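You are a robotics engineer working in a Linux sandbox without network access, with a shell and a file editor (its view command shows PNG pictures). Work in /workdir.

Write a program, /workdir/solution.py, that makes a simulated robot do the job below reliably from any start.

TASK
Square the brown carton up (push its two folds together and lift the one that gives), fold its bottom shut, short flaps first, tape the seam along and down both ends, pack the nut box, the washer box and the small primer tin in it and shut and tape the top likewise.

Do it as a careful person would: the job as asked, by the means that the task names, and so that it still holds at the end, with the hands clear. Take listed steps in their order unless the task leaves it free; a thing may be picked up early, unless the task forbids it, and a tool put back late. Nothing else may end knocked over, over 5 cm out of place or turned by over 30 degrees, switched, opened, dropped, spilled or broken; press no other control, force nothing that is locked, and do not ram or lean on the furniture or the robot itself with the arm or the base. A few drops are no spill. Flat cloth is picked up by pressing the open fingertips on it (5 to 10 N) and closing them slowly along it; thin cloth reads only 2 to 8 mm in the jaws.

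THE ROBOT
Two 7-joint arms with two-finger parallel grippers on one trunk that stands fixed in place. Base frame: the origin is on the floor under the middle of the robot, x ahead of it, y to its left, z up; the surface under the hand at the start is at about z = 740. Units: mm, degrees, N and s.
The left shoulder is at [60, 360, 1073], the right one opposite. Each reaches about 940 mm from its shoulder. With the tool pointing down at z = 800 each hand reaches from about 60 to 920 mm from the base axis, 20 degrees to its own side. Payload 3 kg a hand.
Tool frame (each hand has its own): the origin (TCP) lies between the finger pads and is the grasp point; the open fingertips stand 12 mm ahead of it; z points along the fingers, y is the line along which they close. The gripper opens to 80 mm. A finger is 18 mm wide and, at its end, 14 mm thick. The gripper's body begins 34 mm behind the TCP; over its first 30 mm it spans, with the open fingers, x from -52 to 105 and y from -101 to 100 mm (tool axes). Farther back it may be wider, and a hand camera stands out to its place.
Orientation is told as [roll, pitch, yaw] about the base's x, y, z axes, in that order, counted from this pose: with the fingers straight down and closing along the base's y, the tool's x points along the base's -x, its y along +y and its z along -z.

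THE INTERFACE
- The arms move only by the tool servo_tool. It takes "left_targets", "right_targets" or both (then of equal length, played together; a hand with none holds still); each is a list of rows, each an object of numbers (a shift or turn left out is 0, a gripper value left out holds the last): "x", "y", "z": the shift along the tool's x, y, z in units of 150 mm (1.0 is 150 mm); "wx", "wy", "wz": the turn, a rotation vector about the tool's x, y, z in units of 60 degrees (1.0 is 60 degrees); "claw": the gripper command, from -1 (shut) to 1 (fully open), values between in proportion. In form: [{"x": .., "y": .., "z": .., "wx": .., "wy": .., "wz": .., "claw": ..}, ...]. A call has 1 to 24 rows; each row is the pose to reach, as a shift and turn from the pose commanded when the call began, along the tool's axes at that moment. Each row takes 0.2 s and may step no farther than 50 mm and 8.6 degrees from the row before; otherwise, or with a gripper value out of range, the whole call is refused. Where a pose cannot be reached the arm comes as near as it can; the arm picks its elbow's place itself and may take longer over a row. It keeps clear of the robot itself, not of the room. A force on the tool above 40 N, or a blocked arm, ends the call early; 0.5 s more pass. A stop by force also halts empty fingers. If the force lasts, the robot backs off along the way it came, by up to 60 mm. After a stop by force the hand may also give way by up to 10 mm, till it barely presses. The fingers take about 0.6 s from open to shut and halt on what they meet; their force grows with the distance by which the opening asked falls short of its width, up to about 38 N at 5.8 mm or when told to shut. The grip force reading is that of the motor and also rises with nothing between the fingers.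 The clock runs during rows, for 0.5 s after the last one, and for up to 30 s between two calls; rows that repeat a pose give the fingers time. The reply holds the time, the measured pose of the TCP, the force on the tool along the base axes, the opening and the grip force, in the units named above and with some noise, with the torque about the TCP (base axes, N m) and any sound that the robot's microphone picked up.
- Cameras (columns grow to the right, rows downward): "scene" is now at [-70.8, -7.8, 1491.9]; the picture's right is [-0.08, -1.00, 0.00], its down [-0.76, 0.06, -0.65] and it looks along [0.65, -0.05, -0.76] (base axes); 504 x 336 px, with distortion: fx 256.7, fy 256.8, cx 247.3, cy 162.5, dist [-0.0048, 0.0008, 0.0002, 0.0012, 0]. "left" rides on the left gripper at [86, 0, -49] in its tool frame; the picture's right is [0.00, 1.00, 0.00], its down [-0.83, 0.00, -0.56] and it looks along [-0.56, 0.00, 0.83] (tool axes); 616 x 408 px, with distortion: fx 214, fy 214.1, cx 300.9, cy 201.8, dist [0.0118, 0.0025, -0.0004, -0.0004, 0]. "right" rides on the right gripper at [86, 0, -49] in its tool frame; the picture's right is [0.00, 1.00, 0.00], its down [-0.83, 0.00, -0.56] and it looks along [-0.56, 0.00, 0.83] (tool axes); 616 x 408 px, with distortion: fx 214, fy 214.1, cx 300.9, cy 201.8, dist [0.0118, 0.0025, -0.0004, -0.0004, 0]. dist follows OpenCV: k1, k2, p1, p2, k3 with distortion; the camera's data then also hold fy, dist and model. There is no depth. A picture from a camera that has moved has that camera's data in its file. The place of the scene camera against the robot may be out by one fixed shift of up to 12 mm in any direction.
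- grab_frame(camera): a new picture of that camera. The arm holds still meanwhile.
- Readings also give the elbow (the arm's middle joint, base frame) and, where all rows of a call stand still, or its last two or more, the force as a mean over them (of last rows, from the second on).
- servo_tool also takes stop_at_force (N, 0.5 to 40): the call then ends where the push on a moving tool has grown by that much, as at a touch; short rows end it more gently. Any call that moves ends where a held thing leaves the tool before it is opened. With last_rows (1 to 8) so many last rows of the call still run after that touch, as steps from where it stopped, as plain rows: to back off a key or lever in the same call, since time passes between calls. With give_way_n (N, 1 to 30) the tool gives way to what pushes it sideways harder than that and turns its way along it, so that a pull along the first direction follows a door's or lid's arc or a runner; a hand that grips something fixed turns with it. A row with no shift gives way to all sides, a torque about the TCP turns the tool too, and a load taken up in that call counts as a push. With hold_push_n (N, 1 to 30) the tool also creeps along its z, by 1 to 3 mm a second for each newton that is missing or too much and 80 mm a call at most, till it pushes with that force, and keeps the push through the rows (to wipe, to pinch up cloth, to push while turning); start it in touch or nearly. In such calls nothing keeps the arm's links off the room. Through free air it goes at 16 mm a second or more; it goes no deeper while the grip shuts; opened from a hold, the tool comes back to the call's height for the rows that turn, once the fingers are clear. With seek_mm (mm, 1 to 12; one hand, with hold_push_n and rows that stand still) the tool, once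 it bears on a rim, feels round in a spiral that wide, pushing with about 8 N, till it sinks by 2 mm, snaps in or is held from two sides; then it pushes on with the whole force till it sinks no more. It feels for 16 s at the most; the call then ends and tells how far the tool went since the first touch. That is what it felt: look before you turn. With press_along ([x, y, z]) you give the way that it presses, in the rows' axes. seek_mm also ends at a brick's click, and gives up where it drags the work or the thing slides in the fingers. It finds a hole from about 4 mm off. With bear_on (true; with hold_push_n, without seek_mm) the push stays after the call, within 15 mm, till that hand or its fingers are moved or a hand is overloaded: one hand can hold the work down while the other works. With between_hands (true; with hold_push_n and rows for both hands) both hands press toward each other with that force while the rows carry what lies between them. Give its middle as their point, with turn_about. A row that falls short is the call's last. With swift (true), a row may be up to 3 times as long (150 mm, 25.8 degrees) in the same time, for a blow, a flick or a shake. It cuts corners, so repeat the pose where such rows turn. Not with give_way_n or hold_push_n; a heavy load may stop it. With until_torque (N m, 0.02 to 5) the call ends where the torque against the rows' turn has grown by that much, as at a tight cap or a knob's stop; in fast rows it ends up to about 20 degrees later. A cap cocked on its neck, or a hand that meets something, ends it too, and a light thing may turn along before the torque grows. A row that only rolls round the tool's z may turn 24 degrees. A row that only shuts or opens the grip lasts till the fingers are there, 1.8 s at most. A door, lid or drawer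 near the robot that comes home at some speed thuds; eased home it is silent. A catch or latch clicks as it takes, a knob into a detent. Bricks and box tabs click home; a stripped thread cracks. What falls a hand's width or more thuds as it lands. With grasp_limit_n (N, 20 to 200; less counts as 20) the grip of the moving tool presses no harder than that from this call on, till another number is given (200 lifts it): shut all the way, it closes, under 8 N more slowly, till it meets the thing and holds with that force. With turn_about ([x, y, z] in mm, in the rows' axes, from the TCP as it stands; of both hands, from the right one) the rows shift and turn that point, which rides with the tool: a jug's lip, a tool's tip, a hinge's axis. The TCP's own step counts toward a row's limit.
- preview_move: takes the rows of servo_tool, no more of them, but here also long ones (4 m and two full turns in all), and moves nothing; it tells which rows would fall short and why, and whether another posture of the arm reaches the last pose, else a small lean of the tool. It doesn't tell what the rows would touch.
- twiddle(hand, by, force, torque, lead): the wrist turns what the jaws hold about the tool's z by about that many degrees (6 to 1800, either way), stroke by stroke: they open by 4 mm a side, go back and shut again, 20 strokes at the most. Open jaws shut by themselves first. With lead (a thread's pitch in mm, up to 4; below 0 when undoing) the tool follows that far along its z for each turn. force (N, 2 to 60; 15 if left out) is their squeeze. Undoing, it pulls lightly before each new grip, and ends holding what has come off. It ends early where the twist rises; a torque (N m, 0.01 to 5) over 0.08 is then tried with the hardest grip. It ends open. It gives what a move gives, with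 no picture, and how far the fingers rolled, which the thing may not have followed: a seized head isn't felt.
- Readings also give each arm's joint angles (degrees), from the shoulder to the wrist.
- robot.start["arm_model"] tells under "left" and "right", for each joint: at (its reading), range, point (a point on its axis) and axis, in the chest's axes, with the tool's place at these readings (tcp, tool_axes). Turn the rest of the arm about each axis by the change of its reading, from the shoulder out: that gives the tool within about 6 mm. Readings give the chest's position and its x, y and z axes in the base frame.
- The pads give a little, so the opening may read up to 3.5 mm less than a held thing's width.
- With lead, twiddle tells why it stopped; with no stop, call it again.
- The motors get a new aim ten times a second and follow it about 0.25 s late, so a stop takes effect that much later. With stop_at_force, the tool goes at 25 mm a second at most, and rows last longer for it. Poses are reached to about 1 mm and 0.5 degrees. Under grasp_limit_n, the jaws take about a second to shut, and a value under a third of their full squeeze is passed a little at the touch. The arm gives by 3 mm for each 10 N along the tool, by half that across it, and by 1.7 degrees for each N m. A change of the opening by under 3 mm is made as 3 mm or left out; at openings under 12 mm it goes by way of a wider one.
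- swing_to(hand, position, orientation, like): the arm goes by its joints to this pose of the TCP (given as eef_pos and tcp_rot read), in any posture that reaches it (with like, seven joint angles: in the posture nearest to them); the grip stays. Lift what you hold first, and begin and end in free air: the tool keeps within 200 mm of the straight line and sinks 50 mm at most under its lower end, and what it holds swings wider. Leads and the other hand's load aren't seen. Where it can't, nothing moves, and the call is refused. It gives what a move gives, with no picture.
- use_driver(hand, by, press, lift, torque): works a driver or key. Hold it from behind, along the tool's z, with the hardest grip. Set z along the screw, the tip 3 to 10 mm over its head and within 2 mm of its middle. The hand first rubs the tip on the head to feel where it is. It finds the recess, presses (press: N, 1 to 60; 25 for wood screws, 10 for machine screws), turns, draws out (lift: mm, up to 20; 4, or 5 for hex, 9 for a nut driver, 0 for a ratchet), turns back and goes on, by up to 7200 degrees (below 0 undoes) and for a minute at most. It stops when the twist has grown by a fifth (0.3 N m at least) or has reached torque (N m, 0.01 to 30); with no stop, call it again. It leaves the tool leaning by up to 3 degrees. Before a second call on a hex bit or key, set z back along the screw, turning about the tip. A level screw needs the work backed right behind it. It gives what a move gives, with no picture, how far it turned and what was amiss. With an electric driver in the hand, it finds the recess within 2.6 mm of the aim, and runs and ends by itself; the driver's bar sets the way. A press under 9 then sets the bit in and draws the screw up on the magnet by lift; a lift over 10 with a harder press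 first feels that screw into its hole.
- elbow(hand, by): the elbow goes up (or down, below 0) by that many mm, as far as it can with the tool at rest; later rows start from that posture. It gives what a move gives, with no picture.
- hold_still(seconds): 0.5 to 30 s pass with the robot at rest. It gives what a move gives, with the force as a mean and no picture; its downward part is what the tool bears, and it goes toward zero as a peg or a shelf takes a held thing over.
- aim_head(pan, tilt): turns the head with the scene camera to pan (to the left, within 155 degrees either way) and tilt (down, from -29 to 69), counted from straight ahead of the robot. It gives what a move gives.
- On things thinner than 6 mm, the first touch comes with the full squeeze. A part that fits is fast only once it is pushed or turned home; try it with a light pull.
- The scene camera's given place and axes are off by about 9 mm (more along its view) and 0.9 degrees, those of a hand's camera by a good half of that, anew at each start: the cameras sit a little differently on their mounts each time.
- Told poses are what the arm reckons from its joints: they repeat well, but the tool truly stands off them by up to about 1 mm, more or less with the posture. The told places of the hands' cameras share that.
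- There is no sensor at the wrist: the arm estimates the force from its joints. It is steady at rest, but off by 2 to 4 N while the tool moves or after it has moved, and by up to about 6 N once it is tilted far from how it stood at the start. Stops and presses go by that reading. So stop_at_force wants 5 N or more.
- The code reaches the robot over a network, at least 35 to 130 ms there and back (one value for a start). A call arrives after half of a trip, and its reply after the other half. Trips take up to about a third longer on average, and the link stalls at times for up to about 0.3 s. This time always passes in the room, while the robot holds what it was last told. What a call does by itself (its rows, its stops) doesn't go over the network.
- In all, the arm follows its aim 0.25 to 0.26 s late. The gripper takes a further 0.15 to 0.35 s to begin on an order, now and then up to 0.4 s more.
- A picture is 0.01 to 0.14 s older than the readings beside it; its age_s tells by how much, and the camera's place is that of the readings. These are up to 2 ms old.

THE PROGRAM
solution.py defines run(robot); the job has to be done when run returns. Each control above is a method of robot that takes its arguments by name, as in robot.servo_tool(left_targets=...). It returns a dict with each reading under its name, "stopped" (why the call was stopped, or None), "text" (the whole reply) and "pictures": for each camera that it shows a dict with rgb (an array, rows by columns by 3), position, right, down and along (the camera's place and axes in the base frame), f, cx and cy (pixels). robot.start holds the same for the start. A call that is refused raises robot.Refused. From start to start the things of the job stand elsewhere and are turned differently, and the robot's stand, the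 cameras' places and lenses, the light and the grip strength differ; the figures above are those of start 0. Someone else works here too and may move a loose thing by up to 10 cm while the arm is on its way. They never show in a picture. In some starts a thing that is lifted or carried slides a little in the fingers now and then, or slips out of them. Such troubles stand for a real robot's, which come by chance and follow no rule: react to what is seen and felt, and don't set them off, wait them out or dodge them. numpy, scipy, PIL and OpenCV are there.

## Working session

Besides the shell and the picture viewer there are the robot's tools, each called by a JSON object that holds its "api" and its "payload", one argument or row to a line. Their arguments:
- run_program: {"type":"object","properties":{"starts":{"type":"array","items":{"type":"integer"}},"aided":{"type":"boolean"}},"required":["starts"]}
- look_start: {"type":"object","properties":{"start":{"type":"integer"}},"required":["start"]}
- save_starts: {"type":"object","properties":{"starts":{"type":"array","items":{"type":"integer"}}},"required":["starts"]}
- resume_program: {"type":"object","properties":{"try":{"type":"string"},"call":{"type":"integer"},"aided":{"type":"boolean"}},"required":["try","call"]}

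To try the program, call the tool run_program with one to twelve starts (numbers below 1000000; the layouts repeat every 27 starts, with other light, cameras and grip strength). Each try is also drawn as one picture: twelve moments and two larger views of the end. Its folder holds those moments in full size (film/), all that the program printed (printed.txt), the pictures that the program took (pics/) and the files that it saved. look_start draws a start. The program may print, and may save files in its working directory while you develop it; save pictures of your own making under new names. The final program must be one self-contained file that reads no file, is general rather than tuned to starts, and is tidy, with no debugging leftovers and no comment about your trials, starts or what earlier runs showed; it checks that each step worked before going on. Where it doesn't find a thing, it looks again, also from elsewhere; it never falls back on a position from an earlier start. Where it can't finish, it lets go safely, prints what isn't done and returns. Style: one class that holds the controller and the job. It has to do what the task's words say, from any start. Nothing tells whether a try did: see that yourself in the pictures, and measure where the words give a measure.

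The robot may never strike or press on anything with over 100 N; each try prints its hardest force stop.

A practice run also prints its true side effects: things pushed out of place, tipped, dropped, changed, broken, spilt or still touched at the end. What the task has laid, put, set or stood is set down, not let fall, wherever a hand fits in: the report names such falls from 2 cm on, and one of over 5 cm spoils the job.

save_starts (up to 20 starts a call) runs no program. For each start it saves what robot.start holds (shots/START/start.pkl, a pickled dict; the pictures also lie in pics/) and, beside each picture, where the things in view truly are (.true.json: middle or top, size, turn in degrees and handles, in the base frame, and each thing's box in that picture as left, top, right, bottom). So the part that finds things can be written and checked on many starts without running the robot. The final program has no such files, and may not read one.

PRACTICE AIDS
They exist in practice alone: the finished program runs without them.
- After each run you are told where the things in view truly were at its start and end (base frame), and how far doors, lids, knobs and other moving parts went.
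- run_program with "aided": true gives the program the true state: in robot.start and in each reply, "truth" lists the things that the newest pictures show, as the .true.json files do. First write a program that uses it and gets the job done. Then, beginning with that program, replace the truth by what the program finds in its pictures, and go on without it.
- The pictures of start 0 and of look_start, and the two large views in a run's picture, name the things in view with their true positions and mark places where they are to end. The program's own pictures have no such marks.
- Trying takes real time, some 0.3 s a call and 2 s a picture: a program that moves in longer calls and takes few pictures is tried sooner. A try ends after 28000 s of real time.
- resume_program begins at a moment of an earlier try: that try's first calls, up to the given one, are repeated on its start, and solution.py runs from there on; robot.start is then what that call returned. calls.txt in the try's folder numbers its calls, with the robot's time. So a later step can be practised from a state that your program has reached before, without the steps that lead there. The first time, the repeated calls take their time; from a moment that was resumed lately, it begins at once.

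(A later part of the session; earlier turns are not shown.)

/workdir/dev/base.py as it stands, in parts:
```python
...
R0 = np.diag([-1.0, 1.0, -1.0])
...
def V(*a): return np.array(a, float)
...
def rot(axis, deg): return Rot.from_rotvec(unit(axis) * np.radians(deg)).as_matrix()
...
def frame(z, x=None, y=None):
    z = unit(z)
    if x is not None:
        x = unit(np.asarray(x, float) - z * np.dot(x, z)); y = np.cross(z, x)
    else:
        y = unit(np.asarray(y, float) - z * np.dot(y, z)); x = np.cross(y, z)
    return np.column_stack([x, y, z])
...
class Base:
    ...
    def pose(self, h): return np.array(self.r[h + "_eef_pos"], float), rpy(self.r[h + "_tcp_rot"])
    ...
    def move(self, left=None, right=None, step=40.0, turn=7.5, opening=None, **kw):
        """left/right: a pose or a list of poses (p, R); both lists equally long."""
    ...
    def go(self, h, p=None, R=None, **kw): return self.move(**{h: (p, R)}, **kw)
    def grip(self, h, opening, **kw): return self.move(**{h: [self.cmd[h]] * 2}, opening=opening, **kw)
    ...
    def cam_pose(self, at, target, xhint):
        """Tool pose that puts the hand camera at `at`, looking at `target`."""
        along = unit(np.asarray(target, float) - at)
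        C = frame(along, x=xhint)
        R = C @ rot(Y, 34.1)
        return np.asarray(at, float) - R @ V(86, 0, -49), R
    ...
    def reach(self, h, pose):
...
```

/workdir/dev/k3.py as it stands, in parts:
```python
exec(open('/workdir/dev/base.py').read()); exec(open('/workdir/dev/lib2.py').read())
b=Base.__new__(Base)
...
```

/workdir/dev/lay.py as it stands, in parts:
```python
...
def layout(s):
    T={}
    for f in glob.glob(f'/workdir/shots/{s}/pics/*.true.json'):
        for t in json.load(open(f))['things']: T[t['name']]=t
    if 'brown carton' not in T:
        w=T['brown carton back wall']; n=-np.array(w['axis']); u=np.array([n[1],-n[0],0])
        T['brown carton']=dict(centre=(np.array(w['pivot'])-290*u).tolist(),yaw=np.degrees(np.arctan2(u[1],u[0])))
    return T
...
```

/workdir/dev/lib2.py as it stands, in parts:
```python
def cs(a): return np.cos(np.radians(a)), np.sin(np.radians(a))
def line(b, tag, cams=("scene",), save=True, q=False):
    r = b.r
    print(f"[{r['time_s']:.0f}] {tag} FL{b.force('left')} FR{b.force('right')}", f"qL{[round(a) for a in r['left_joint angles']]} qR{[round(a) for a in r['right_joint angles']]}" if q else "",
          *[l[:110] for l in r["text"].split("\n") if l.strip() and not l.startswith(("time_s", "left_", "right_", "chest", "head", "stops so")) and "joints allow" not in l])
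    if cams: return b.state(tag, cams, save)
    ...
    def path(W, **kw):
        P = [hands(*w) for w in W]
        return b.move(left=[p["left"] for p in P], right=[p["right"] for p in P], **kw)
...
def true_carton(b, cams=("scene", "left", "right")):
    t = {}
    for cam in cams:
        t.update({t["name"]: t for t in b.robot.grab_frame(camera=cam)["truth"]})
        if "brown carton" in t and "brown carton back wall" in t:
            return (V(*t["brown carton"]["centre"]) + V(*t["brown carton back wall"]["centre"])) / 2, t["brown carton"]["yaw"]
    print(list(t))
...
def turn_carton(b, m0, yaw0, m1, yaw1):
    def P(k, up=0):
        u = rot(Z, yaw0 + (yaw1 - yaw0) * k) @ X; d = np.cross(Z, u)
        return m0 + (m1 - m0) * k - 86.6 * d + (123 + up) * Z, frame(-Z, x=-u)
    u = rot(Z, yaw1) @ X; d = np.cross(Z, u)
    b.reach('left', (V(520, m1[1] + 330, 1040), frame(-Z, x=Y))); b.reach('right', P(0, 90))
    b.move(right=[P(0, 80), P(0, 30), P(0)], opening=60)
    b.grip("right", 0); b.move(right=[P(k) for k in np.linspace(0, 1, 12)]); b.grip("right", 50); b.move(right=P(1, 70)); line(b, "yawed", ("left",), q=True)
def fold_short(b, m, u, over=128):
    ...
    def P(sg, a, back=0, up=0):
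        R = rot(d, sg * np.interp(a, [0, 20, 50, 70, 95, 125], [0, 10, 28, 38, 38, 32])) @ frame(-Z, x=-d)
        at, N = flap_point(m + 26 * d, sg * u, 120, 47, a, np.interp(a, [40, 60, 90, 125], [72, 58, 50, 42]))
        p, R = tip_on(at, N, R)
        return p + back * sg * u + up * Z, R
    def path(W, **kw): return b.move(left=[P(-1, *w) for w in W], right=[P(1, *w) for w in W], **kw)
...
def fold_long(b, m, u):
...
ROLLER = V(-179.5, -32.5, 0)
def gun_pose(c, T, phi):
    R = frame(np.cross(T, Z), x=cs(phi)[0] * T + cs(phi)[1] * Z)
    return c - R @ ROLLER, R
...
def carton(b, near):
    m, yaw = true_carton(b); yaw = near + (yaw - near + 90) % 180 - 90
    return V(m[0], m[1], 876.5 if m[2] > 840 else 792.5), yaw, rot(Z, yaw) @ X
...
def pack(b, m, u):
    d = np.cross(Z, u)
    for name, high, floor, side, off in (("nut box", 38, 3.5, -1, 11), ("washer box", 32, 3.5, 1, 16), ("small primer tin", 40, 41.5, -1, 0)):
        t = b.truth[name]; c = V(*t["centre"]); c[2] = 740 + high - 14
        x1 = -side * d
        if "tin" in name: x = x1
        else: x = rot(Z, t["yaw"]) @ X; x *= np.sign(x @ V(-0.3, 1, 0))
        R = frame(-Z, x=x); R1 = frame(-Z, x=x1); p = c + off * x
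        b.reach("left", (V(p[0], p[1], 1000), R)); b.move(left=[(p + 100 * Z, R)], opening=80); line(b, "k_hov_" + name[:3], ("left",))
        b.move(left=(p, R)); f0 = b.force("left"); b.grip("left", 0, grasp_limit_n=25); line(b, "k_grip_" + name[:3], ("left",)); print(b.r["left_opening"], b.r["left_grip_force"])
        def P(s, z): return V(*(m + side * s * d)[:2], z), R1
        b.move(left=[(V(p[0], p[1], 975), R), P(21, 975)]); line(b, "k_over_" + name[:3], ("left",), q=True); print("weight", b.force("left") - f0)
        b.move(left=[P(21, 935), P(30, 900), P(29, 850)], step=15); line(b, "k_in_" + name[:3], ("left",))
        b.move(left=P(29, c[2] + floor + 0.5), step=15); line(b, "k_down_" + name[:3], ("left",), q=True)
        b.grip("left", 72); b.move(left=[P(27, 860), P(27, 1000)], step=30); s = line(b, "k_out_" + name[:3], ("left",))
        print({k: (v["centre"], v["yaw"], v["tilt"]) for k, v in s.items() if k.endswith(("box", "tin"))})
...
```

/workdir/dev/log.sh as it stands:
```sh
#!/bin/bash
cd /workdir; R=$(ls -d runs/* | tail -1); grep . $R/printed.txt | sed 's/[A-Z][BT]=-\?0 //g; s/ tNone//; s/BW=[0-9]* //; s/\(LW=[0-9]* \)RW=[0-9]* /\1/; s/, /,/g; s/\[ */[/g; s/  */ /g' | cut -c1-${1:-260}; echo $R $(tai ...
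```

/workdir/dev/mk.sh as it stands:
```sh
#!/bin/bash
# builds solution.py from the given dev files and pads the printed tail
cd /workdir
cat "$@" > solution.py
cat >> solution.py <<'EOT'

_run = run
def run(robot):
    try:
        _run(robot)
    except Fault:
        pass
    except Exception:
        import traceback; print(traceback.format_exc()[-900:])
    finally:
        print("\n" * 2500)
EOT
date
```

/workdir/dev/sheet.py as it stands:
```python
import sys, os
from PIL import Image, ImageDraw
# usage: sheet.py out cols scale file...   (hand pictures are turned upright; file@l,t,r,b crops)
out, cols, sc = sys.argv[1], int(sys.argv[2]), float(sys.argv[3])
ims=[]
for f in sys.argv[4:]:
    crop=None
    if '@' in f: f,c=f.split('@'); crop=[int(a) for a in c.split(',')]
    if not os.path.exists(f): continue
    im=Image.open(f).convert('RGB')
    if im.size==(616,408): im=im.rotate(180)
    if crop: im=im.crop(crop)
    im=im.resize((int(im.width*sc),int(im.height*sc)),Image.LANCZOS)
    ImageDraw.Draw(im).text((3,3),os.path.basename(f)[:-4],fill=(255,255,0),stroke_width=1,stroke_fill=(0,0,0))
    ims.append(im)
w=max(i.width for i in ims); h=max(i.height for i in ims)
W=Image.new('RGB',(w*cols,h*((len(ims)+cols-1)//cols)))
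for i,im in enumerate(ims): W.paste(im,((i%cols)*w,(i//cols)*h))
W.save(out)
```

```bash
cd /workdir && dev/log.sh
```

```text
[236] yawed FL[-1.5 -1.7 0.9] FR[-0.5 -1. -0.5] qL[3,-4,23,128,2,56,-65] qR[11,-10,8,144,2,46,97]
 TRUE yawed: BB=90 LB=90 RB=90 BT=1 LW=90 | carton:[485,-215,792] y100.0 t90
[244] end_wall FL[1. -0.7 0.1] FR[0.4 -0.3 0.3] 
 TRUE end_wall: BB=90 LB=90 RB=90 BT=1 LW=90 | carton:[485,-215,792] y100.0 t90
[247] end_wall FL[0.3 -1.1 -0.5] FR[-0.4 0.5 -0.3] 
 TRUE end_wall: BB=90 LB=90 RB=90 BT=1 LW=90 | carton:[485,-215,792] y100.0 t90
[257] k_hov_nut FL[0.9 -0.1 1.2] FR[0. 0.7 -0.5] 
 TRUE k_hov_nut: BB=90 LB=90 RB=90 BT=1 LW=90 | carton:[485,-215,792] y100.0 t90
[261] k_grip_nut FL[0.4 -1.4 -0.1] FR[0.3 -0.1 0.2] 
 TRUE k_grip_nut: BB=90 FB=90 LB=90 RB=90 BT=1 LW=90 | carton:[485,-215,792] y100.0 t90
51.4 22.5
[265] k_over_nut FL[-1.3 -0.2 -1.1] FR[0.2 -0.9 -0.1] qL[27,46,33,70,-25,70,-109] qR[-12,-18,-14,140,-5,57,-23]
 TRUE k_over_nut: BB=90 FB=90 LB=90 RB=90 BT=1 LW=90 | carton:[485,-215,792] y100.0 t90 inside:[570,-200,748] y100.0
weight [-1.9 2.4 -0.4]
[268] k_in_nut FL[0.1 -0.7 -2.3] FR[0.2 -1. 0.8] 
 TRUE k_in_nut: BB=90 FB=90 LB=90 RB=90 BT=1 LW=90 | carton:[485,-215,792] y100.0 t90 inside:[570,-200,748] y100.0
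[270] k_down_nut FL[-1. -1.7 -2.3] FR[0.2 -0.2 0.2] qL[31,62,27,72,-31,52,-106] qR[-12,-18,-14,140,-5,57,-23] the left forearm leant on something,up to 15 N
 TRUE k_down_nut: BB=90 FB=90 LB=90 RB=90 BT=1 FT=1 LW=90 | carton:[485,-216,792] y100.0 t90 inside:[570,-200,748] y100.0
[274] k_out_nut FL[1.4 -1. 0.3] FR[0.1 0. -0.1] the left forearm leant on something,up to 12 N
 TRUE k_out_nut: BB=90 FB=90 LB=90 RB=90 BT=1 FT=1 LW=90 | carton:[485,-216,792] y100.0 t90 inside:[570,-200,748] y100.0
{'nut box': ([533.0,-208.0,763.0],-170.0,0),'washer box': ([828.0,53.0,756.0],-174.0,0),'small primer tin': ([629.0,113.0,760.0],17.0,0)}
UNREACHABLE left [812.1 51.3 1000. ] [20.6 61. 4.9 34. -4.4 84.6 29.4]
[280.6] FAULT
 l p[779.6 20.6 1000.2] e[30.1 28.9 0.2] r[-0.7 -0.1 -13.4] F[-0.4 -1.6 1.3] T[-0.07,-0.13,0.02] o72.4 g0.1 q[24,66,5,24,-4,90,12]
 r p[450.9 -560.3 1050.9] e[0.9 -0.3 0.9] r[0. 0.2 0.2] F[0.5 0.3 -0.7] T[0.07,-0.01,0.05] o49.3 g0.0 q[-12,-18,-14,140,-5,57,-23]
 left hand out of reach,approached as far as the arm can: row 3 (row 3: the arm is stretched; short by 7.0 mm and 3.0 degrees)
 TRUE fault: BB=90 LB=90 RB=90 BT=1 FT=1 LW=90 | carton:[485,-216,792] y100.0 t90 inside:[570,-200,748] y100.0
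runs/045_start7 197 280.9 s grab_frame 07:00:39
```

```bash
cd /workdir && cat > /tmp/t.py <<'E'
import sys; sys.path.insert(0,'dev')
from lay import *
for s in range(27):
    T=layout(s); o=f"{s:2d} "
    for k in ('nut box','washer box','small primer tin'):
        if k not in T: o+=f" {k[:3]} ---------------------- |"; continue
        c=np.array(T[k]['centre'][:2]); w=c-[60,360]; ph=np.degrees(np.arctan2(w[1],w[0]))
        o+=f" {k[:3]} {c[0]:4.0f},{c[1]:4.0f} r{np.linalg.norm(w):4.0f} rel{(T[k]['yaw']-ph+90)%180-90:4.0f} |"
    t=T['brown carton']; c=np.array(t['centre'][:2]); u=np.array([np.cos(np.radians(t['yaw'])),np.sin(np.radians(t['yaw']))])
    o+=f" C {c[0]:4.0f},{c[1]:4.0f} {t['yaw']:4.0f} L{np.linalg.norm(c-120*u-[60,360]):4.0f} R{np.linalg.norm(c+290*u-[60,-360]):4.0f}"
    if 'red tape gun' in T: g=T['red tape gun']; o+=f" G {g['centre'][0]:.0f},{g['centre'][1]:.0f} {g['yaw']:.0f}"
    if 'carton leaflet' in T: g=T['carton leaflet']; o+=f" LF {g['centre'][0]:.0f},{g['centre'][1]:.0f} {g['yaw']:.0f}"
    print(o)
E
python3 /tmp/t.py; ls shots; python3 dev/sheet.py pics/a.png 5 0.95 $(for i in $(seq 0 26); do echo shots/$i/pics/000_scene.png@70,50,470,260; done)
```

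```text
 0  nut  725, 138 r 701 rel -50 | was  551, 178 r 524 rel -51 | sma  459,  99 r 477 rel  85 | C  551,-152  -61 L 594 R 633
 1  nut  607, 251 r 558 rel  42 | was  560,  76 r 575 rel -55 | sma  639, 114 r 629 rel  -3 | C  694,-114 -116 L 778 R 507 G 712,-580 0 LF 999,-170 -88
 2  nut  582,   5 r 631 rel -64 | was  792,  94 r 779 rel -13 | sma  742,   3 r 770 rel  53 | C  690,-265  -90 L 807 R 659
 3  nut  554, 156 r 534 rel  76 | was  679,  27 r 703 rel -23 | sma  679, 211 r 637 rel -29 | C  690,-165  -90 L 749 R 637
 4  nut  674, 161 r 645 rel  76 | was  746, -24 r 786 rel  83 | sma  598,  10 r 642 rel -87 | C  683,-238 -110 L 822 R 545
 5  nut  550,  85 r 562 rel -53 | was  743,  21 r 763 rel -44 | sma  648, -12 r 696 rel  76 | C  681,-208  -88 L 762 R 646
 6  nut  475,  95 r 492 rel -53 | was  745, 122 r 725 rel  20 | sma  546, 265 r 495 rel  39 | C  597,-196  -75 L 671 R 623 G 599,-646 1
 7  nut  702,  14 r 729 rel -60 | was  828,  53 r 827 rel  28 | sma  629, 113 r 620 rel  40 | C  624,-200  -83 L 704 R 613
 8  nut  792, 154 r 760 rel   9 | was  684,  86 r 682 rel  71 | sma  560, 123 r 553 rel  48 | C  696,-130 -105 L 765 R 563
 9  nut  611, 208 r 572 rel  11 | was  774, 231 r 726 rel -83 | sma  657, 336 r 597 rel  56 | C  607, -21  -91 L 608 R 544
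10  nut  624,  33 r 652 rel -20 | was  678, 202 r 638 rel -67 | sma  781, 157 r 749 rel -28 | C  609,-168  -97 L 696 R 523 LF 1009,-223 -87
11  nut  571, -27 r 641 rel  13 | was  741, -31 r 785 rel -38 | sma  654, 223 r 610 rel -76 | C  609,-240  -97 L 741 R 540
12  nut  540, 126 r 534 rel -86 | was  722,  37 r 737 rel  89 | sma  614, 237 r 567 rel  83 | C  681,-214 -137 L 863 R 412
13  nut  517,  -6 r 585 rel  62 | was  622, -15 r 676 rel -67 | sma  668, 175 r 636 rel -74 | C  512,-237  -80 L 644 R 528
14  nut  592, -44 r 668 rel  10 | was  752, -22 r 790 rel -19 | sma  658,  90 r 656 rel -71 | C  564,-328  -89 L 758 R 571
15  nut  725, 195 r 685 rel -80 | was  659,  93 r 656 rel  32 | sma  575, 225 r 532 rel -23 | C  702,-105  -98 L 744 R 602
16  nut  791,   7 r 812 rel -38 | was  564,   2 r 618 rel -20 | sma  580, 205 r 543 rel -84 | C  587,-246  -54 L 684 R 708 G 681,-657 25
17  nut  660, -29 r 715 rel  45 | was  635, 115 r 625 rel  56 | sma  848,  74 r 838 rel  25 | C  695,-223  -71 L 759 R 742
18  nut  601,  41 r 628 rel  62 | was  777,  64 r 776 rel -60 | sma  552, 155 r 533 rel -30 | C  723,-151 -111 L 811 R 562
19  nut  849, 208 r 804 rel -44 | was  744, 196 r 703 rel -84 | sma  648, 152 r 624 rel -34 | C  657,-100  -87 L 682 R 613
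20  nut  576, 141 r 561 rel -46 | was  844, 133 r 816 rel -51 | sma  688, 118 r 673 rel  40 | C  660, -83  -75 L 656 R 675 LF 1027,-308 -85
21  nut  466, -22 r 557 rel -38 | was  585, -65 r 675 rel  26 | sma  576,  49 r 602 rel -30 | C  555,-272  -67 L 688 R 634
22  nut  691,  84 r 689 rel  -0 | was  594,  77 r 604 rel -53 | sma  591, 172 r 563 rel  36 | C  740,-115  -90 L 767 R 681
23  nut  578,  56 r 601 rel  30 | was  663,  13 r 696 rel -59 | sma  794, 136 r 767 rel -73 | C  690,-165  -90 L 749 R 637
24  nut  654, 140 r 633 rel -66 | was  811, 282 r 755 rel  12 | sma  758, 182 r 720 rel   8 | C  625, -86  -63 L 613 R 697 G 744,-519 0
25  nut  635,  41 r 658 rel -80 | was  785,  82 r 776 rel  17 | sma  701, 186 r 664 rel -43 | C  671,-216  -80 L 747 R 676
26  nut  594,  92 r 597 rel -86 | was  849, -66 r 897 rel  29 | sma  648, -56 r 720 rel -76 | C  624,-239 -108 L 772 R 499 G 641,-684 3
0
1
10
11
12
13
14
15
16
17
18
19
2
20
21
22
23
24
25
26
3
4
5
6
7
8
9
```

View /workdir/pics/a.png

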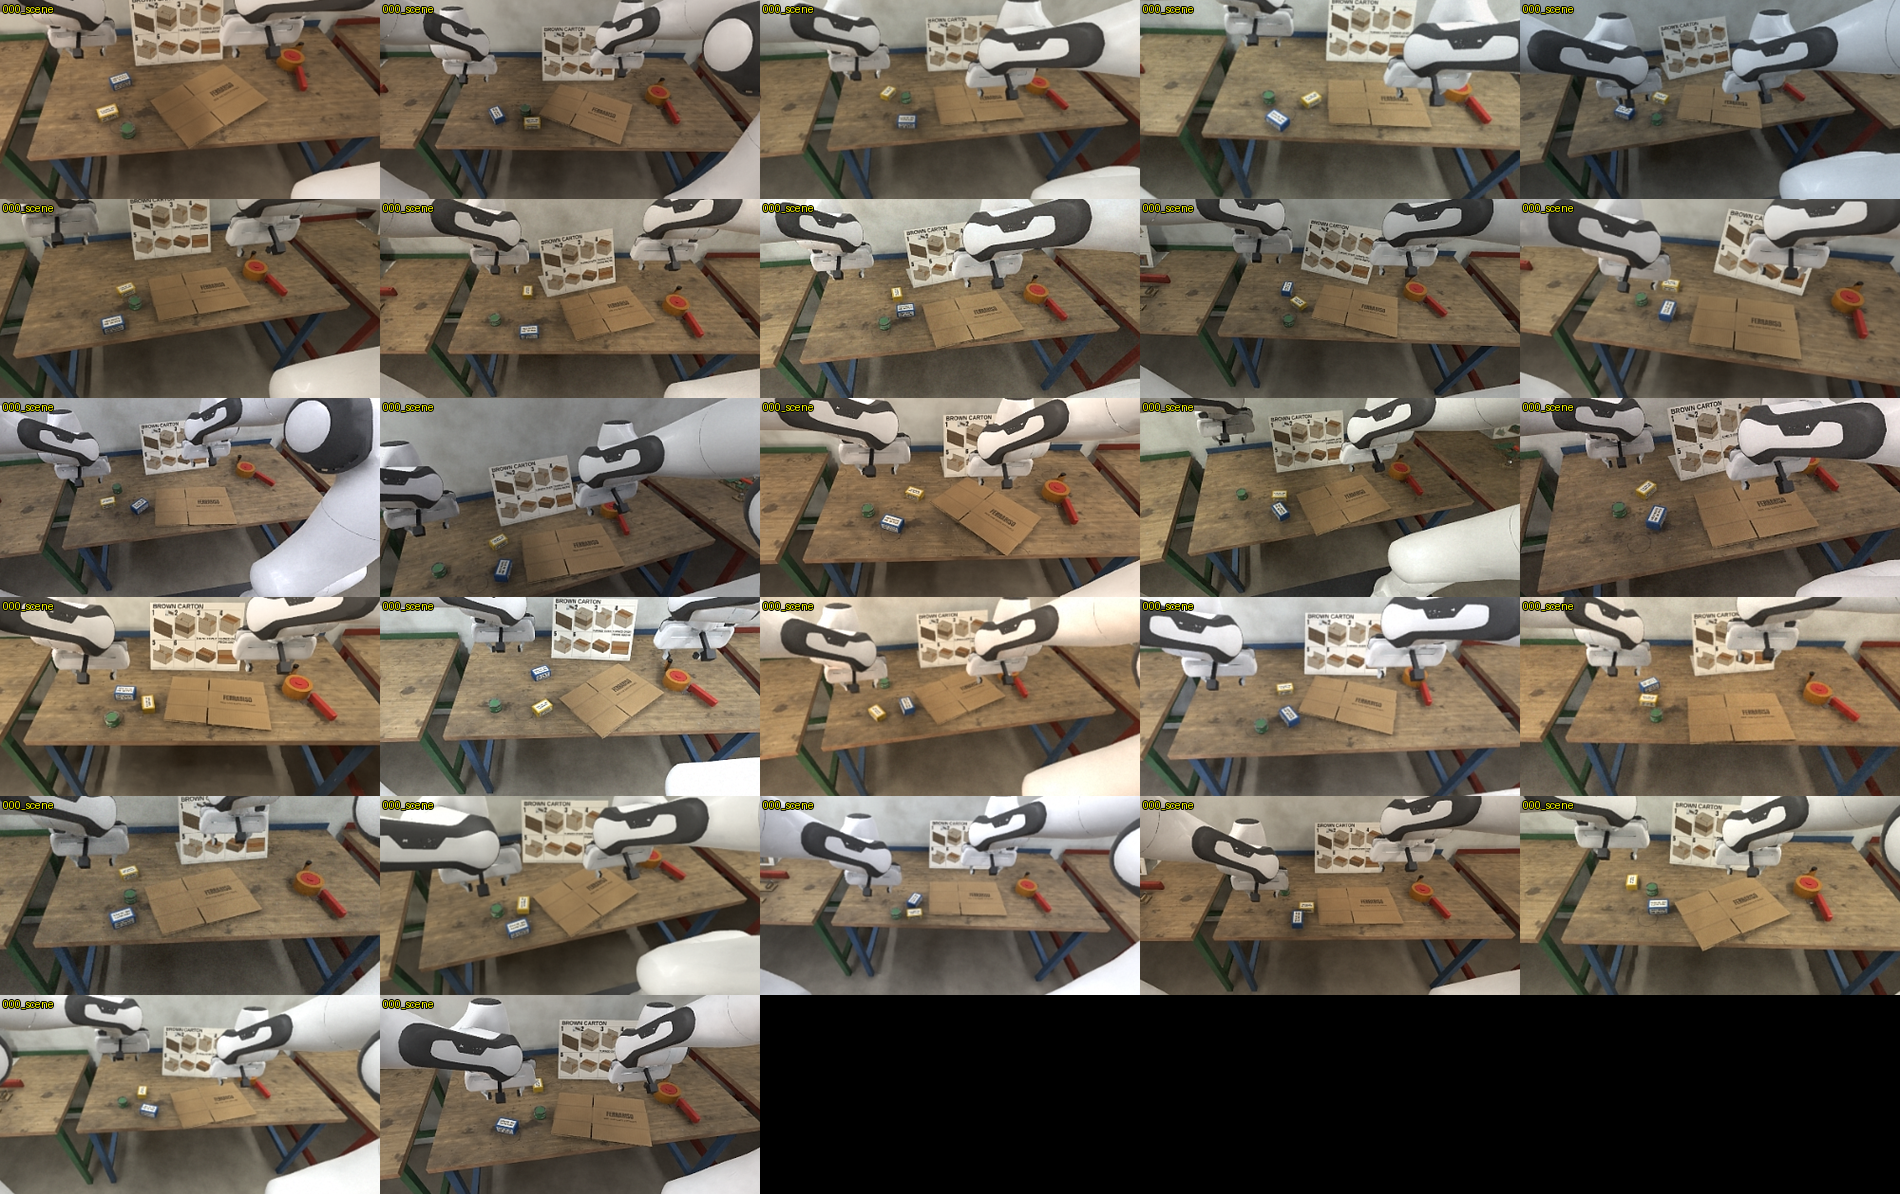

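```bash
cd /workdir && grep -n "" runs/045_start7/calls.txt | sed -n 165,186p | tr '\n' ';' && python3 - <<'E'
s=open('dev/lib2.py').read()
s=s.replace("c[2] = 740 + high - 14","c[2] = 740 + high - 4.5")
s=s.replace("b.move(left=P(29, c[2] + floor + 0.5), step=15)","b.move(left=P(29, max(777, c[2] + floor + 0.5)), step=15)")
s=s.replace("(V(p[0], p[1], 1000), R)); b.move(left=[(p + 100 * Z, R)]","(p + 100 * Z, R)); b.move(left=[(p + 100 * Z, R)]")
open('dev/lib2.py','w').write(s)
E
cat > dev/p11.py <<'E'
def run(robot):
    b = Base(robot)
    b.truth.update({"nut box": dict(centre=[702, 14, 759], yaw=-88), "washer box": dict(centre=[828, 53, 756], yaw=-174), "small primer tin": dict(centre=[629, 113, 760], yaw=0)})
    m, yaw, u = carton(b, -80); b.top = V(m[0], m[1], 930)
    b.reach('right', (V(450, -560, 1050), R0))
    R = frame(-Z, x=rot(Z, 6) @ X) @ rot(Y, 20); p = V(815, 51.5, 765)
    b.reach("left", (p + 60 * Z, R)); b.move(left=(p, R), opening=70, step=20); b.grip("left", 0, grasp_limit_n=25)
    p1 = V(700, 230, 765); b.move(left=[(p + 60 * Z, R), (p1 + 60 * Z, R), (p1, R)]); b.grip("left", 70); b.go("left", p1 + 90 * Z); line(b, "fetched", ("left",))
    pack(b, m, u)
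    m, yaw, u = carton(b, -80)
    fold_short(b, m, u)
    turn_carton(b, m, yaw, V(625, -230, m[2]), 2)
    m, yaw, u = carton(b, 0)
    fold_long(b, m, u)
E
dev/mk.sh dev/base.py dev/lib2.py dev/p11.py; python3 dev/sheet.py pics/a.png 3 1 runs/045_start7/{end_wall_r,end_wall_l,k_hov_nut_l,k_over_nut_l,k_down_nut_l,k_out_nut_l}.png
```

```text
165:165 228.6 s servo_tool;166:166 230.4 s servo_tool;167:167 233.4 s servo_tool;168:168 235.0 s servo_tool;169:169 235.9 s servo_tool;170:170 236.0 s grab_frame;171:171 236.2 s grab_frame;172:172 241.6 s servo_tool;173:173 244.0 s servo_tool;174:174 244.1 s grab_frame;175:175 247.3 s servo_tool;176:176 247.4 s grab_frame;177:177 252.7 s servo_tool;178:178 255.9 s servo_tool;179:179 257.3 s servo_tool;180:180 257.4 s grab_frame;181:181 258.7 s servo_tool;182:182 261.1 s servo_tool;183:183 261.2 s grab_frame;184:184 265.2 s servo_tool;185:185 265.3 s grab_frame;186:186 267.9 s servo_tool;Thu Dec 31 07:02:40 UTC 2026
```

View /workdir/pics/a.png

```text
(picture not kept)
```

```bash
cd /workdir && for r in 028 029 030 031 032 033 034 035 036 037 038 039; do R=$(ls -d runs/${r}_*); echo "== $R"; grep . $R/printed.txt | grep -A1 -E "t_touch|t_up|t_corner|t_c1|t_50|t_wall|t_top|t_[0-9]+ " | grep -v TRUE | grep -v '^--' | sed 's/, /,/g; s/\[ */[/g; s/  */ /g' | cut -c1-150 | head -8; done; ls runs/039_start7 runs/034_start7
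```

```text
== runs/028_start6
== runs/029_start6
== runs/030_start6
== runs/031_start6
== runs/032_start6
== runs/033_start7
== runs/034_start7
== runs/035_start7
== runs/036_start7
== runs/037_start7
== runs/038_start7
[149] t_touch FL[0. 1. 8.9] FR[-2.3 -0.1 -3.5] 
 roller [136.3 0.5 -52.8] [-16,56,18,61,73,91,69]
[153] t_50 FL[0.9 0. 8.6] FR[-4.8 0.2 4.1] heard: rip,rip
 roller [47.9 -0.7 10.4] [-22,34,20,90,76,92,64]
== runs/039_start7
[149] t_touch FL[0. 1. 8.9] FR[-2.3 -0.1 -3.5] 
 roller [136.3 0.5 -52.8] [-16,56,18,61,73,91,69]
[153] t_50 FL[0.9 0. 8.6] FR[-4.8 0.2 4.1] heard: rip,rip
 roller [47.9 -0.7 10.4] [-22,34,20,90,76,92,64]
[172] t_15 FL[-1.8 -0.1 12.3] FR[-7.4 1. -1.4] 
[174] t_35 FL[-0.2 0. 11.9] FR[-9.8 1.1 0.2] heard: rip
runs/034_start7:
a20_r.json
a20_r.png
a60_r.json
a60_r.png
a80_r.json
a80_r.png
a92_r.json
a92_r.png
alone_l.json
alone_l.png
beside_l.json
beside_l.png
calls.txt
film
film.png
g_l.json
g_l.png
g_pre_l.json
g_pre_l.png
gun_r.json
gun_r.png
h_l.json
h_l.png
h_pre_l.json
h_pre_l.png
h_r.json
h_r.png
hold_s.json
hold_s.png
l20_l.json
l20_l.png
l20_r.json
l20_r.png
l45_l.json
l45_l.png
l45_r.json
l45_r.png
l70_l.json
l70_l.png
l70_r.json
l70_r.png
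l_free_l.json
l_free_l.png
l_free_r.json
l_free_r.png
l_free_s.json
l_free_s.png
over_l.json
over_l.png
p0_l.json
p0_l.png
p35_l.json
p35_l.png
pics
printed.txt
r30_l.json
r30_l.png
r95_l.json
r95_l.png
r_pre_l.json
r_pre_l.png
rest_l.json
rest_l.png
rest_s.json
rest_s.png
s128_r.json
s128_r.png
s128_s.json
s128_s.png
s50_r.json
s50_r.png
s50_s.json
s50_s.png
s90_r.json
s90_r.png
s90_s.json
s90_s.png
s_free_r.json
s_free_r.png
s_free_s.json
s_free_s.png
s_pre_s.json
s_pre_s.png
solution.py
stood_l.json
stood_l.png
stood_r.json
stood_r.png
stood_s.json
stood_s.png
survey_l.json
survey_l.png
survey_r.json
survey_r.png
survey_s.json
survey_s.png
turned_s.json
turned_s.png
yawed_l.json
yawed_l.png

runs/039_start7:
calls.txt
cut_s.json
cut_s.png
fault_l.json
fault_l.png
fault_r.json
fault_r.png
fault_s.json
fault_s.png
film
film.png
gun_back_r.json
gun_back_r.png
gun_back_s.json
gun_back_s.png
pics
printed.txt
solution.py
t_15_s.json
t_15_s.png
t_35_s.json
t_35_s.png
t_c2_s.json
t_c2_s.png
t_down_s.json
t_down_s.png
t_end_s.json
t_end_s.png
```

```bash
cd /workdir && for r in 028 029 030 031 032 033 034 035 036 037; do R=$(ls -d runs/${r}_*); echo "== $R"; grep . $R/printed.txt | grep -B2 "roller" | grep -v TRUE | grep -v '^--' | sed 's/, /,/g; s/\[ */[/g; s/  */ /g' | cut -c1-110 | paste - - | head -9; done; sed -n 105,122p runs/039_start7/calls.txt | tr '\n' ';'
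```

```text
== runs/028_start6
[146] hold FL[-2.1 0.5 8.5] FR[0.2 1.3 -1.7] qL[32,37,10,92,39,36,-82] qR[-31,39,-3,98,2,45,-20]	 roller [235. -575.9 -96.1] [-0.17,0.05,-0.05] 0.0
== runs/029_start6
== runs/030_start6
[150] hold FL[-1.9 2.7 6.1] FR[1.1 3.4 1.9] qL[32,37,10,92,39,36,-82] qR[-15,22,9,106,84,91,64]	 roller [45.5 0.1 9.6] [0.09,0.14,0.27] 22.0
[157] t_end FL[-1.3 1.6 5.3] FR[1.2 3.3 -5.4] qL[32,37,10,92,39,36,-82] qR[-18,-30,3,167,81,100,3] heard: rip	 roller [-127.8 0.2 5.6] [0.15,0.06,0.23] 22.0
[159] t_c2 FL[-2. -0.2 5.1] FR[0.4 3.8 -4.6] qL[32,37,10,92,39,36,-82] qR[-34,-35,17,174,82,108,-14] right han	 roller [-132.6 -0.5 2.7] [-0.01,0.05,0.16] 22.0
[161] t_down FL[0.8 -0.3 5.4] FR[-3.6 4.8 -4. ] qL[32,37,10,91,39,36,-82] qR[-45,-19,30,173,81,104,-33] heard:	 roller [-132.7 2. -61.6] [0.1,0.44,0.23] 22.1
[163] cut45 FL[0.9 0. 5.2] FR[-3.6 4.8 -5.7] qL[32,37,10,91,39,36,-82] qR[-44,-20,30,170,82,105,-19]	 roller [-132. 0.9 -60.1] [0.08,0.26,0.0] 22.1
[164] cut52 FL[2. -0.4 4.5] FR[-5.5 4.5 -6. ] qL[32,37,10,91,39,36,-82] qR[-44,-20,30,167,83,105,-9] heard: sn	 roller [-133.7 1.3 -60.4] [0.04,0.55,0.13] 22.1
[166] cut60 FL[3.9 0.1 4.4] FR[-8.7 2.6 -0.4] qL[32,37,10,91,39,36,-82] qR[-45,-18,32,163,84,105,1]	 roller [-133.6 2.1 -59.5] [0.21,0.45,0.2] 22.1
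[167] cut68 FL[4.2 0.8 3.9] FR[-8.4 3.6 2.3] qL[32,37,10,91,39,36,-82] qR[-45,-14,32,159,84,103,10]	 roller [-132.8 2.2 -58.3] [0.14,0.46,0.24] 22.1
== runs/031_start6
== runs/032_start6
== runs/033_start7
== runs/034_start7
== runs/035_start7
== runs/036_start7
== runs/037_start7
105 133.8 s swing_to;106 135.8 s servo_tool;107 137.3 s servo_tool;108 139.9 s servo_tool;109 140.0 s grab_frame;110 140.1 s grab_frame;111 145.5 s servo_tool;112 147.9 s servo_tool;113 149.1 s servo_tool;114 153.1 s servo_tool;115 154.1 s servo_tool;116 156.2 s servo_tool;117 160.5 s swing_to;118 162.1 s servo_tool;119 167.5 s servo_tool;120 168.3 s servo_tool;121 168.4 s grab_frame;122 170.8 s servo_tool;
```

```bash
cd /workdir && cat > dev/p12.py <<'E'
def run(robot):
    b = Base(robot)
    m, yaw, u = carton(b, 0); d = np.cross(Z, u); T = -u; b.top = V(m[0], m[1], 930)
    def C(s, h, phi, side=0): return gun_pose(m + s * u + side * d + (53.8 + h) * Z, T, phi)
    def ln(tag, cams=()):
        line(b, tag, cams); p, R = b.pose("right"); r = p + R @ ROLLER - m; print("   roller", V(r @ u, r @ d, r[2] - 53.8), b.r["right_ft_torque"], true_carton(b)[0] - m)
    b.move(right=[(V(600, -600, 950), None), C(30, -100, 90, -220), C(60, 30, 90, -150), C(100, 30, 95), C(148, 25, 92), C(146, -55, 95)]); ln("pre")
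    b.move(right=C(131, -55, 96), step=5); ln("t_touch")
    b.move(right=C(130, -30, 96), step=10); ln("t_-30")
    b.move(right=C(130, 0, 96), step=10); ln("t_0")
    b.move(right=[C(123.3 + 7 * cs(a)[0], 7 * cs(a)[1], 96) for a in (30, 60, 90)], step=10); ln("t_c")
    b.move(right=C(90, 7, 95), step=10); ln("t_90")
    b.move(right=C(50, 7, 95), step=10); ln("t_50", ("scene", "right"))
    b.go("left", b.cmd["left"][0] + 40 * Z - 20 * u); b.go("left", b.cmd["left"][0] + 260 * d)
    b.reach("left", b.cam_pose(m + 200 * u + 200 * d + 70 * Z, m + 140 * u + 30 * Z, u)); ln("look", ("left",))
E
dev/mk.sh dev/base.py dev/lib2.py dev/p12.py
```

```text
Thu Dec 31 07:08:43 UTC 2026
```

{"api": "resume_program", "payload": {
  "try": "034_start7",
  "call": 109,
  "aided": true
}}

```text
start 7: the program ran to its end; ended at 167 s after 25 calls; force stops 0; side effects: parcel gun is still touched; picture: runs/046_start7/film.png
truly, at the start (base frame, mm): brown carton middle [624.0, -200.0, 742.0], turned -83.0 degrees; nut box middle [702.0, 14.0, 759.0], turned -88.0 degrees; brown carton inside top [580.0, -206.0, 828.0], turned -83.0 degrees; washer box middle [828.0, 53.0, 756.0], turned -174.0 degrees; small primer tin middle [629.0, 113.0, 760.0], turned 17.0 degrees; brown carton left bottom flap middle [531.0, -176.0, 749.0], turned to 0.0 degrees (shut 90.0, open 0.0); brown carton front bottom flap middle [531.0, -212.0, 742.0], turned to 0.0 degrees (shut 90.0, open 0.0); brown carton back bottom flap middle [551.0, -380.0, 752.0], turned to 0.0 degrees (shut 90.0, open 0.0); brown carton left wall middle [620.0, -166.0, 749.0], turned to 2.0 degrees (shut 90.0, open 0.0); brown carton back wall middle [644.0, -369.0, 752.0], turned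 to 178.0 degrees (shut 90.0, open 0.0); brown carton left top flap middle [709.0, -155.0, 749.0], turned to 0.0 degrees (shut 90.0, open 0.0); brown carton front top flap middle [717.0, -189.0, 742.0], turned to 0.0 degrees (shut 90.0, open 0.0); brown carton back top flap middle [738.0, -358.0, 752.0], turned to 0.0 degrees (shut 90.0, open 0.0)
truly, at the end (base frame, mm): nut box middle [702.0, 14.0, 759.0], turned -88.0 degrees; brown carton inside top [631.0, -230.0, 921.0], turned 3.0 degrees; washer box middle [828.0, 53.0, 756.0], turned -174.0 degrees; small primer tin middle [629.0, 113.0, 760.0], turned 17.0 degrees; red tape gun middle [741.0, -224.0, 1077.0], turned -177.0 degrees; brown carton right bottom flap middle [710.0, -225.0, 923.0], turned to 89.9 degrees (shut 90.0, open 0.0); brown carton back bottom flap middle [629.0, -186.0, 927.0], turned to 90.1 degrees (shut 90.0, open 0.0); brown carton back wall middle [627.0, -143.0, 876.0], turned to 90.2 degrees (shut 90.0, open 0.0); brown carton right wall middle [753.0, -223.0, 876.0], turned to 89.8 degrees (shut 90.0, open 0.0); brown carton front bottom flap middle [633.0, -273.0, 927.0], turned to 90.1 degrees (shut 90.0, open 0.0); brown carton back top flap middle [627.0, -144.0, 783.0], turned to 0.9 degrees (shut 90.0, open 0.0); brown carton left bottom flap middle [553.0, -234.0, 923.0], turned to 89.9 degrees (shut 90.0, open 0.0); brown carton right top flap middle [753.0, -223.0, 787.0], turned to -0.0 degrees (shut 90.0, open 0.0); brown carton left wall middle [510.0, -236.0, 876.0], turned to 89.8 degrees (shut 90.0, open 0.0); brown carton left top flap middle [510.0, -236.0, 787.0], turned to 0.0 degrees (shut 90.0, open 0.0); carton leaflet middle [1020.0, -226.0, 873.0],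 turned -79.0 degrees
truly, parts that move: brown carton left bottom flap turns from 90 (shut) to 0 (open) degrees: 0 at the start, 0 to 89.9 on the way, 89.9 at the end; brown carton front bottom flap turns from 90 (shut) to 0 (open) degrees: 0 at the start, 0 to 90.2 on the way, 90.1 at the end; brown carton back bottom flap turns from 90 (shut) to 0 (open) degrees: 0 at the start, 0 to 90.2 on the way, 90.1 at the end; brown carton left wall turns from 90 (shut) to 0 (open) degrees: 2 at the start, 2 to 89.8 on the way, 89.8 at the end; brown carton back wall turns from 90 (shut) to 0 (open) degrees: 178 at the start, 90.2 to 178 on the way, 90.2 at the end; brown carton left top flap turns from 90 (shut) to 0 (open) degrees: 0 at the start, 0 to 0 on the way, 0 at the end; brown carton front top flap turns from 90 (shut) to 0 (open) degrees: 0 at the start, 0 to 1.4 on the way, 1.2 at the end; brown carton back top flap turns from 90 (shut) to 0 (open) degrees: 0 at the start, 0 to 0.9 on the way, 0.9 at the end
```

```bash
cd /workdir && dev/log.sh; R=$(ls -d runs/* | tail -1); python3 dev/sheet.py pics/a.png 2 1.4 $R/look_l.png $R/t_50_r.png
```

```text
[148] pre FL[1.7 -0.4 8.5] FR[-5.6 1.4 -2.6] 
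 roller [147.3 1.4 -52.1] [-0.02,0.2,-0.97] [0. 0. -0.5]
[149] t_touch FL[-0.9 0.9 9.3] FR[-0.7 0.6 -3.7] heard: rip
 roller [135.9 0.5 -53.1] [0.3,-0.6,-0.81] [0. 0. -0.5]
[150] t_-30 FL[-0.8 -0.4 9. ] FR[-2.6 0.1 -3.4] 
 roller [135.7 -0.7 -28.6] [0.2,-0.63,-1.25] [-1. 0. 0.5]
[152] t_0 FL[0.6 -0.6 9. ] FR[-6.5 -0.3 -3.1] heard: rip
 roller [130. 0. 3.] [0.19,0.02,-1.21] [0. 0. -0.5]
[153] t_c FL[0.6 -0.7 8.9] FR[-5.8 -0.4 -3.4] 
 roller [122.8 0.2 10.5] [0.21,0.19,-1.14] [0. 0. -0.5]
[154] t_90 FL[1.7 -1.3 7.6] FR[-4.4 3.7 0.2] heard: rip
 roller [88.2 0.1 10.1] [0.04,0.19,-0.92] [0. 0. -0.5]
[156] t_50 FL[0.8 -0.6 8.2] FR[-5.5 2.2 2.4] heard: rip
 TRUE t_50: BB=90 FB=90 LB=90 RB=90 BT=1 FT=1 LW=90 | carton:[636,-317,876] y3.0 t90 inside:[631,-230,921] y3.0
 roller [48.5 -0.6 10.3] [0.02,0.31,-1.0] [0. 0. -0.5]
[166.9] FAULT
 l p[734. -83.7 995.9] e[18.4 -8.8 8.2] r[71. 26. -175.5] F[-1.7 -1. -1.6] T[-0.27,-0.15,0.1] o56.0 g0.1 q[13,42,19,85,90,40,119]
 r p[727.4 -224.9 1116.7] e[-2. -0. 3.4] r[-88.9 85. -175.5] F[-4.9 1.2 1.1] T[0.01,0.36,-0.97] o22.0 g37.2 q[-22,34,20,89,76,92,64]
 left hand out of reach,approached as far as the arm can: row 3 (row 3: joint 7 at its end (1 is at the shoulder); short by 9.0 mm and 6.0 degrees)
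 TRUE fault: BB=90 FB=90 LB=90 RB=90 BT=1 LW=90 | carton:[636,-316,876] y3.0 t90 inside:[631,-230,921] y3.0
runs/046_start7 134 167.2 s grab_frame 07:09:48
```

View /workdir/pics/a.png

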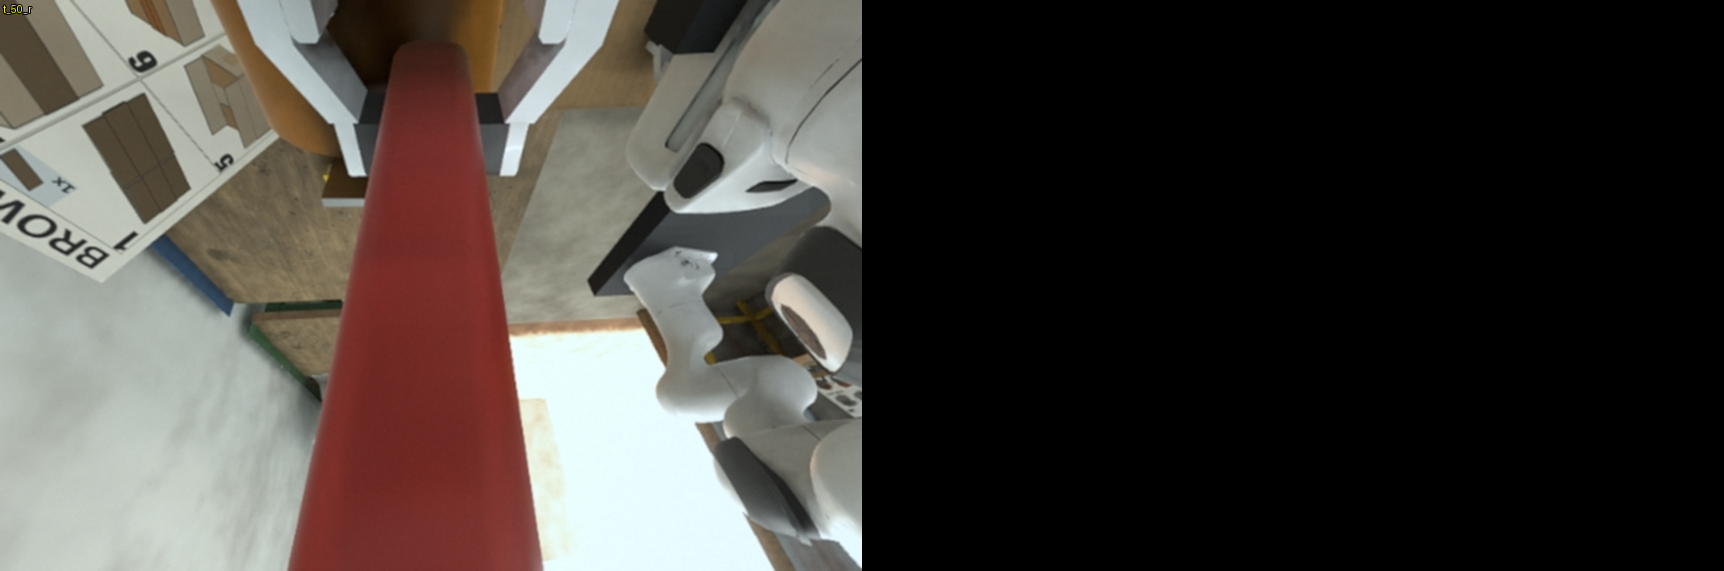

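```bash
cd /workdir && R=$(ls -d runs/* | tail -1); python3 dev/sheet.py pics/a.png 2 1.6 $R/fault_l.png $R/fault_s.png
```

```text
(no output)
```

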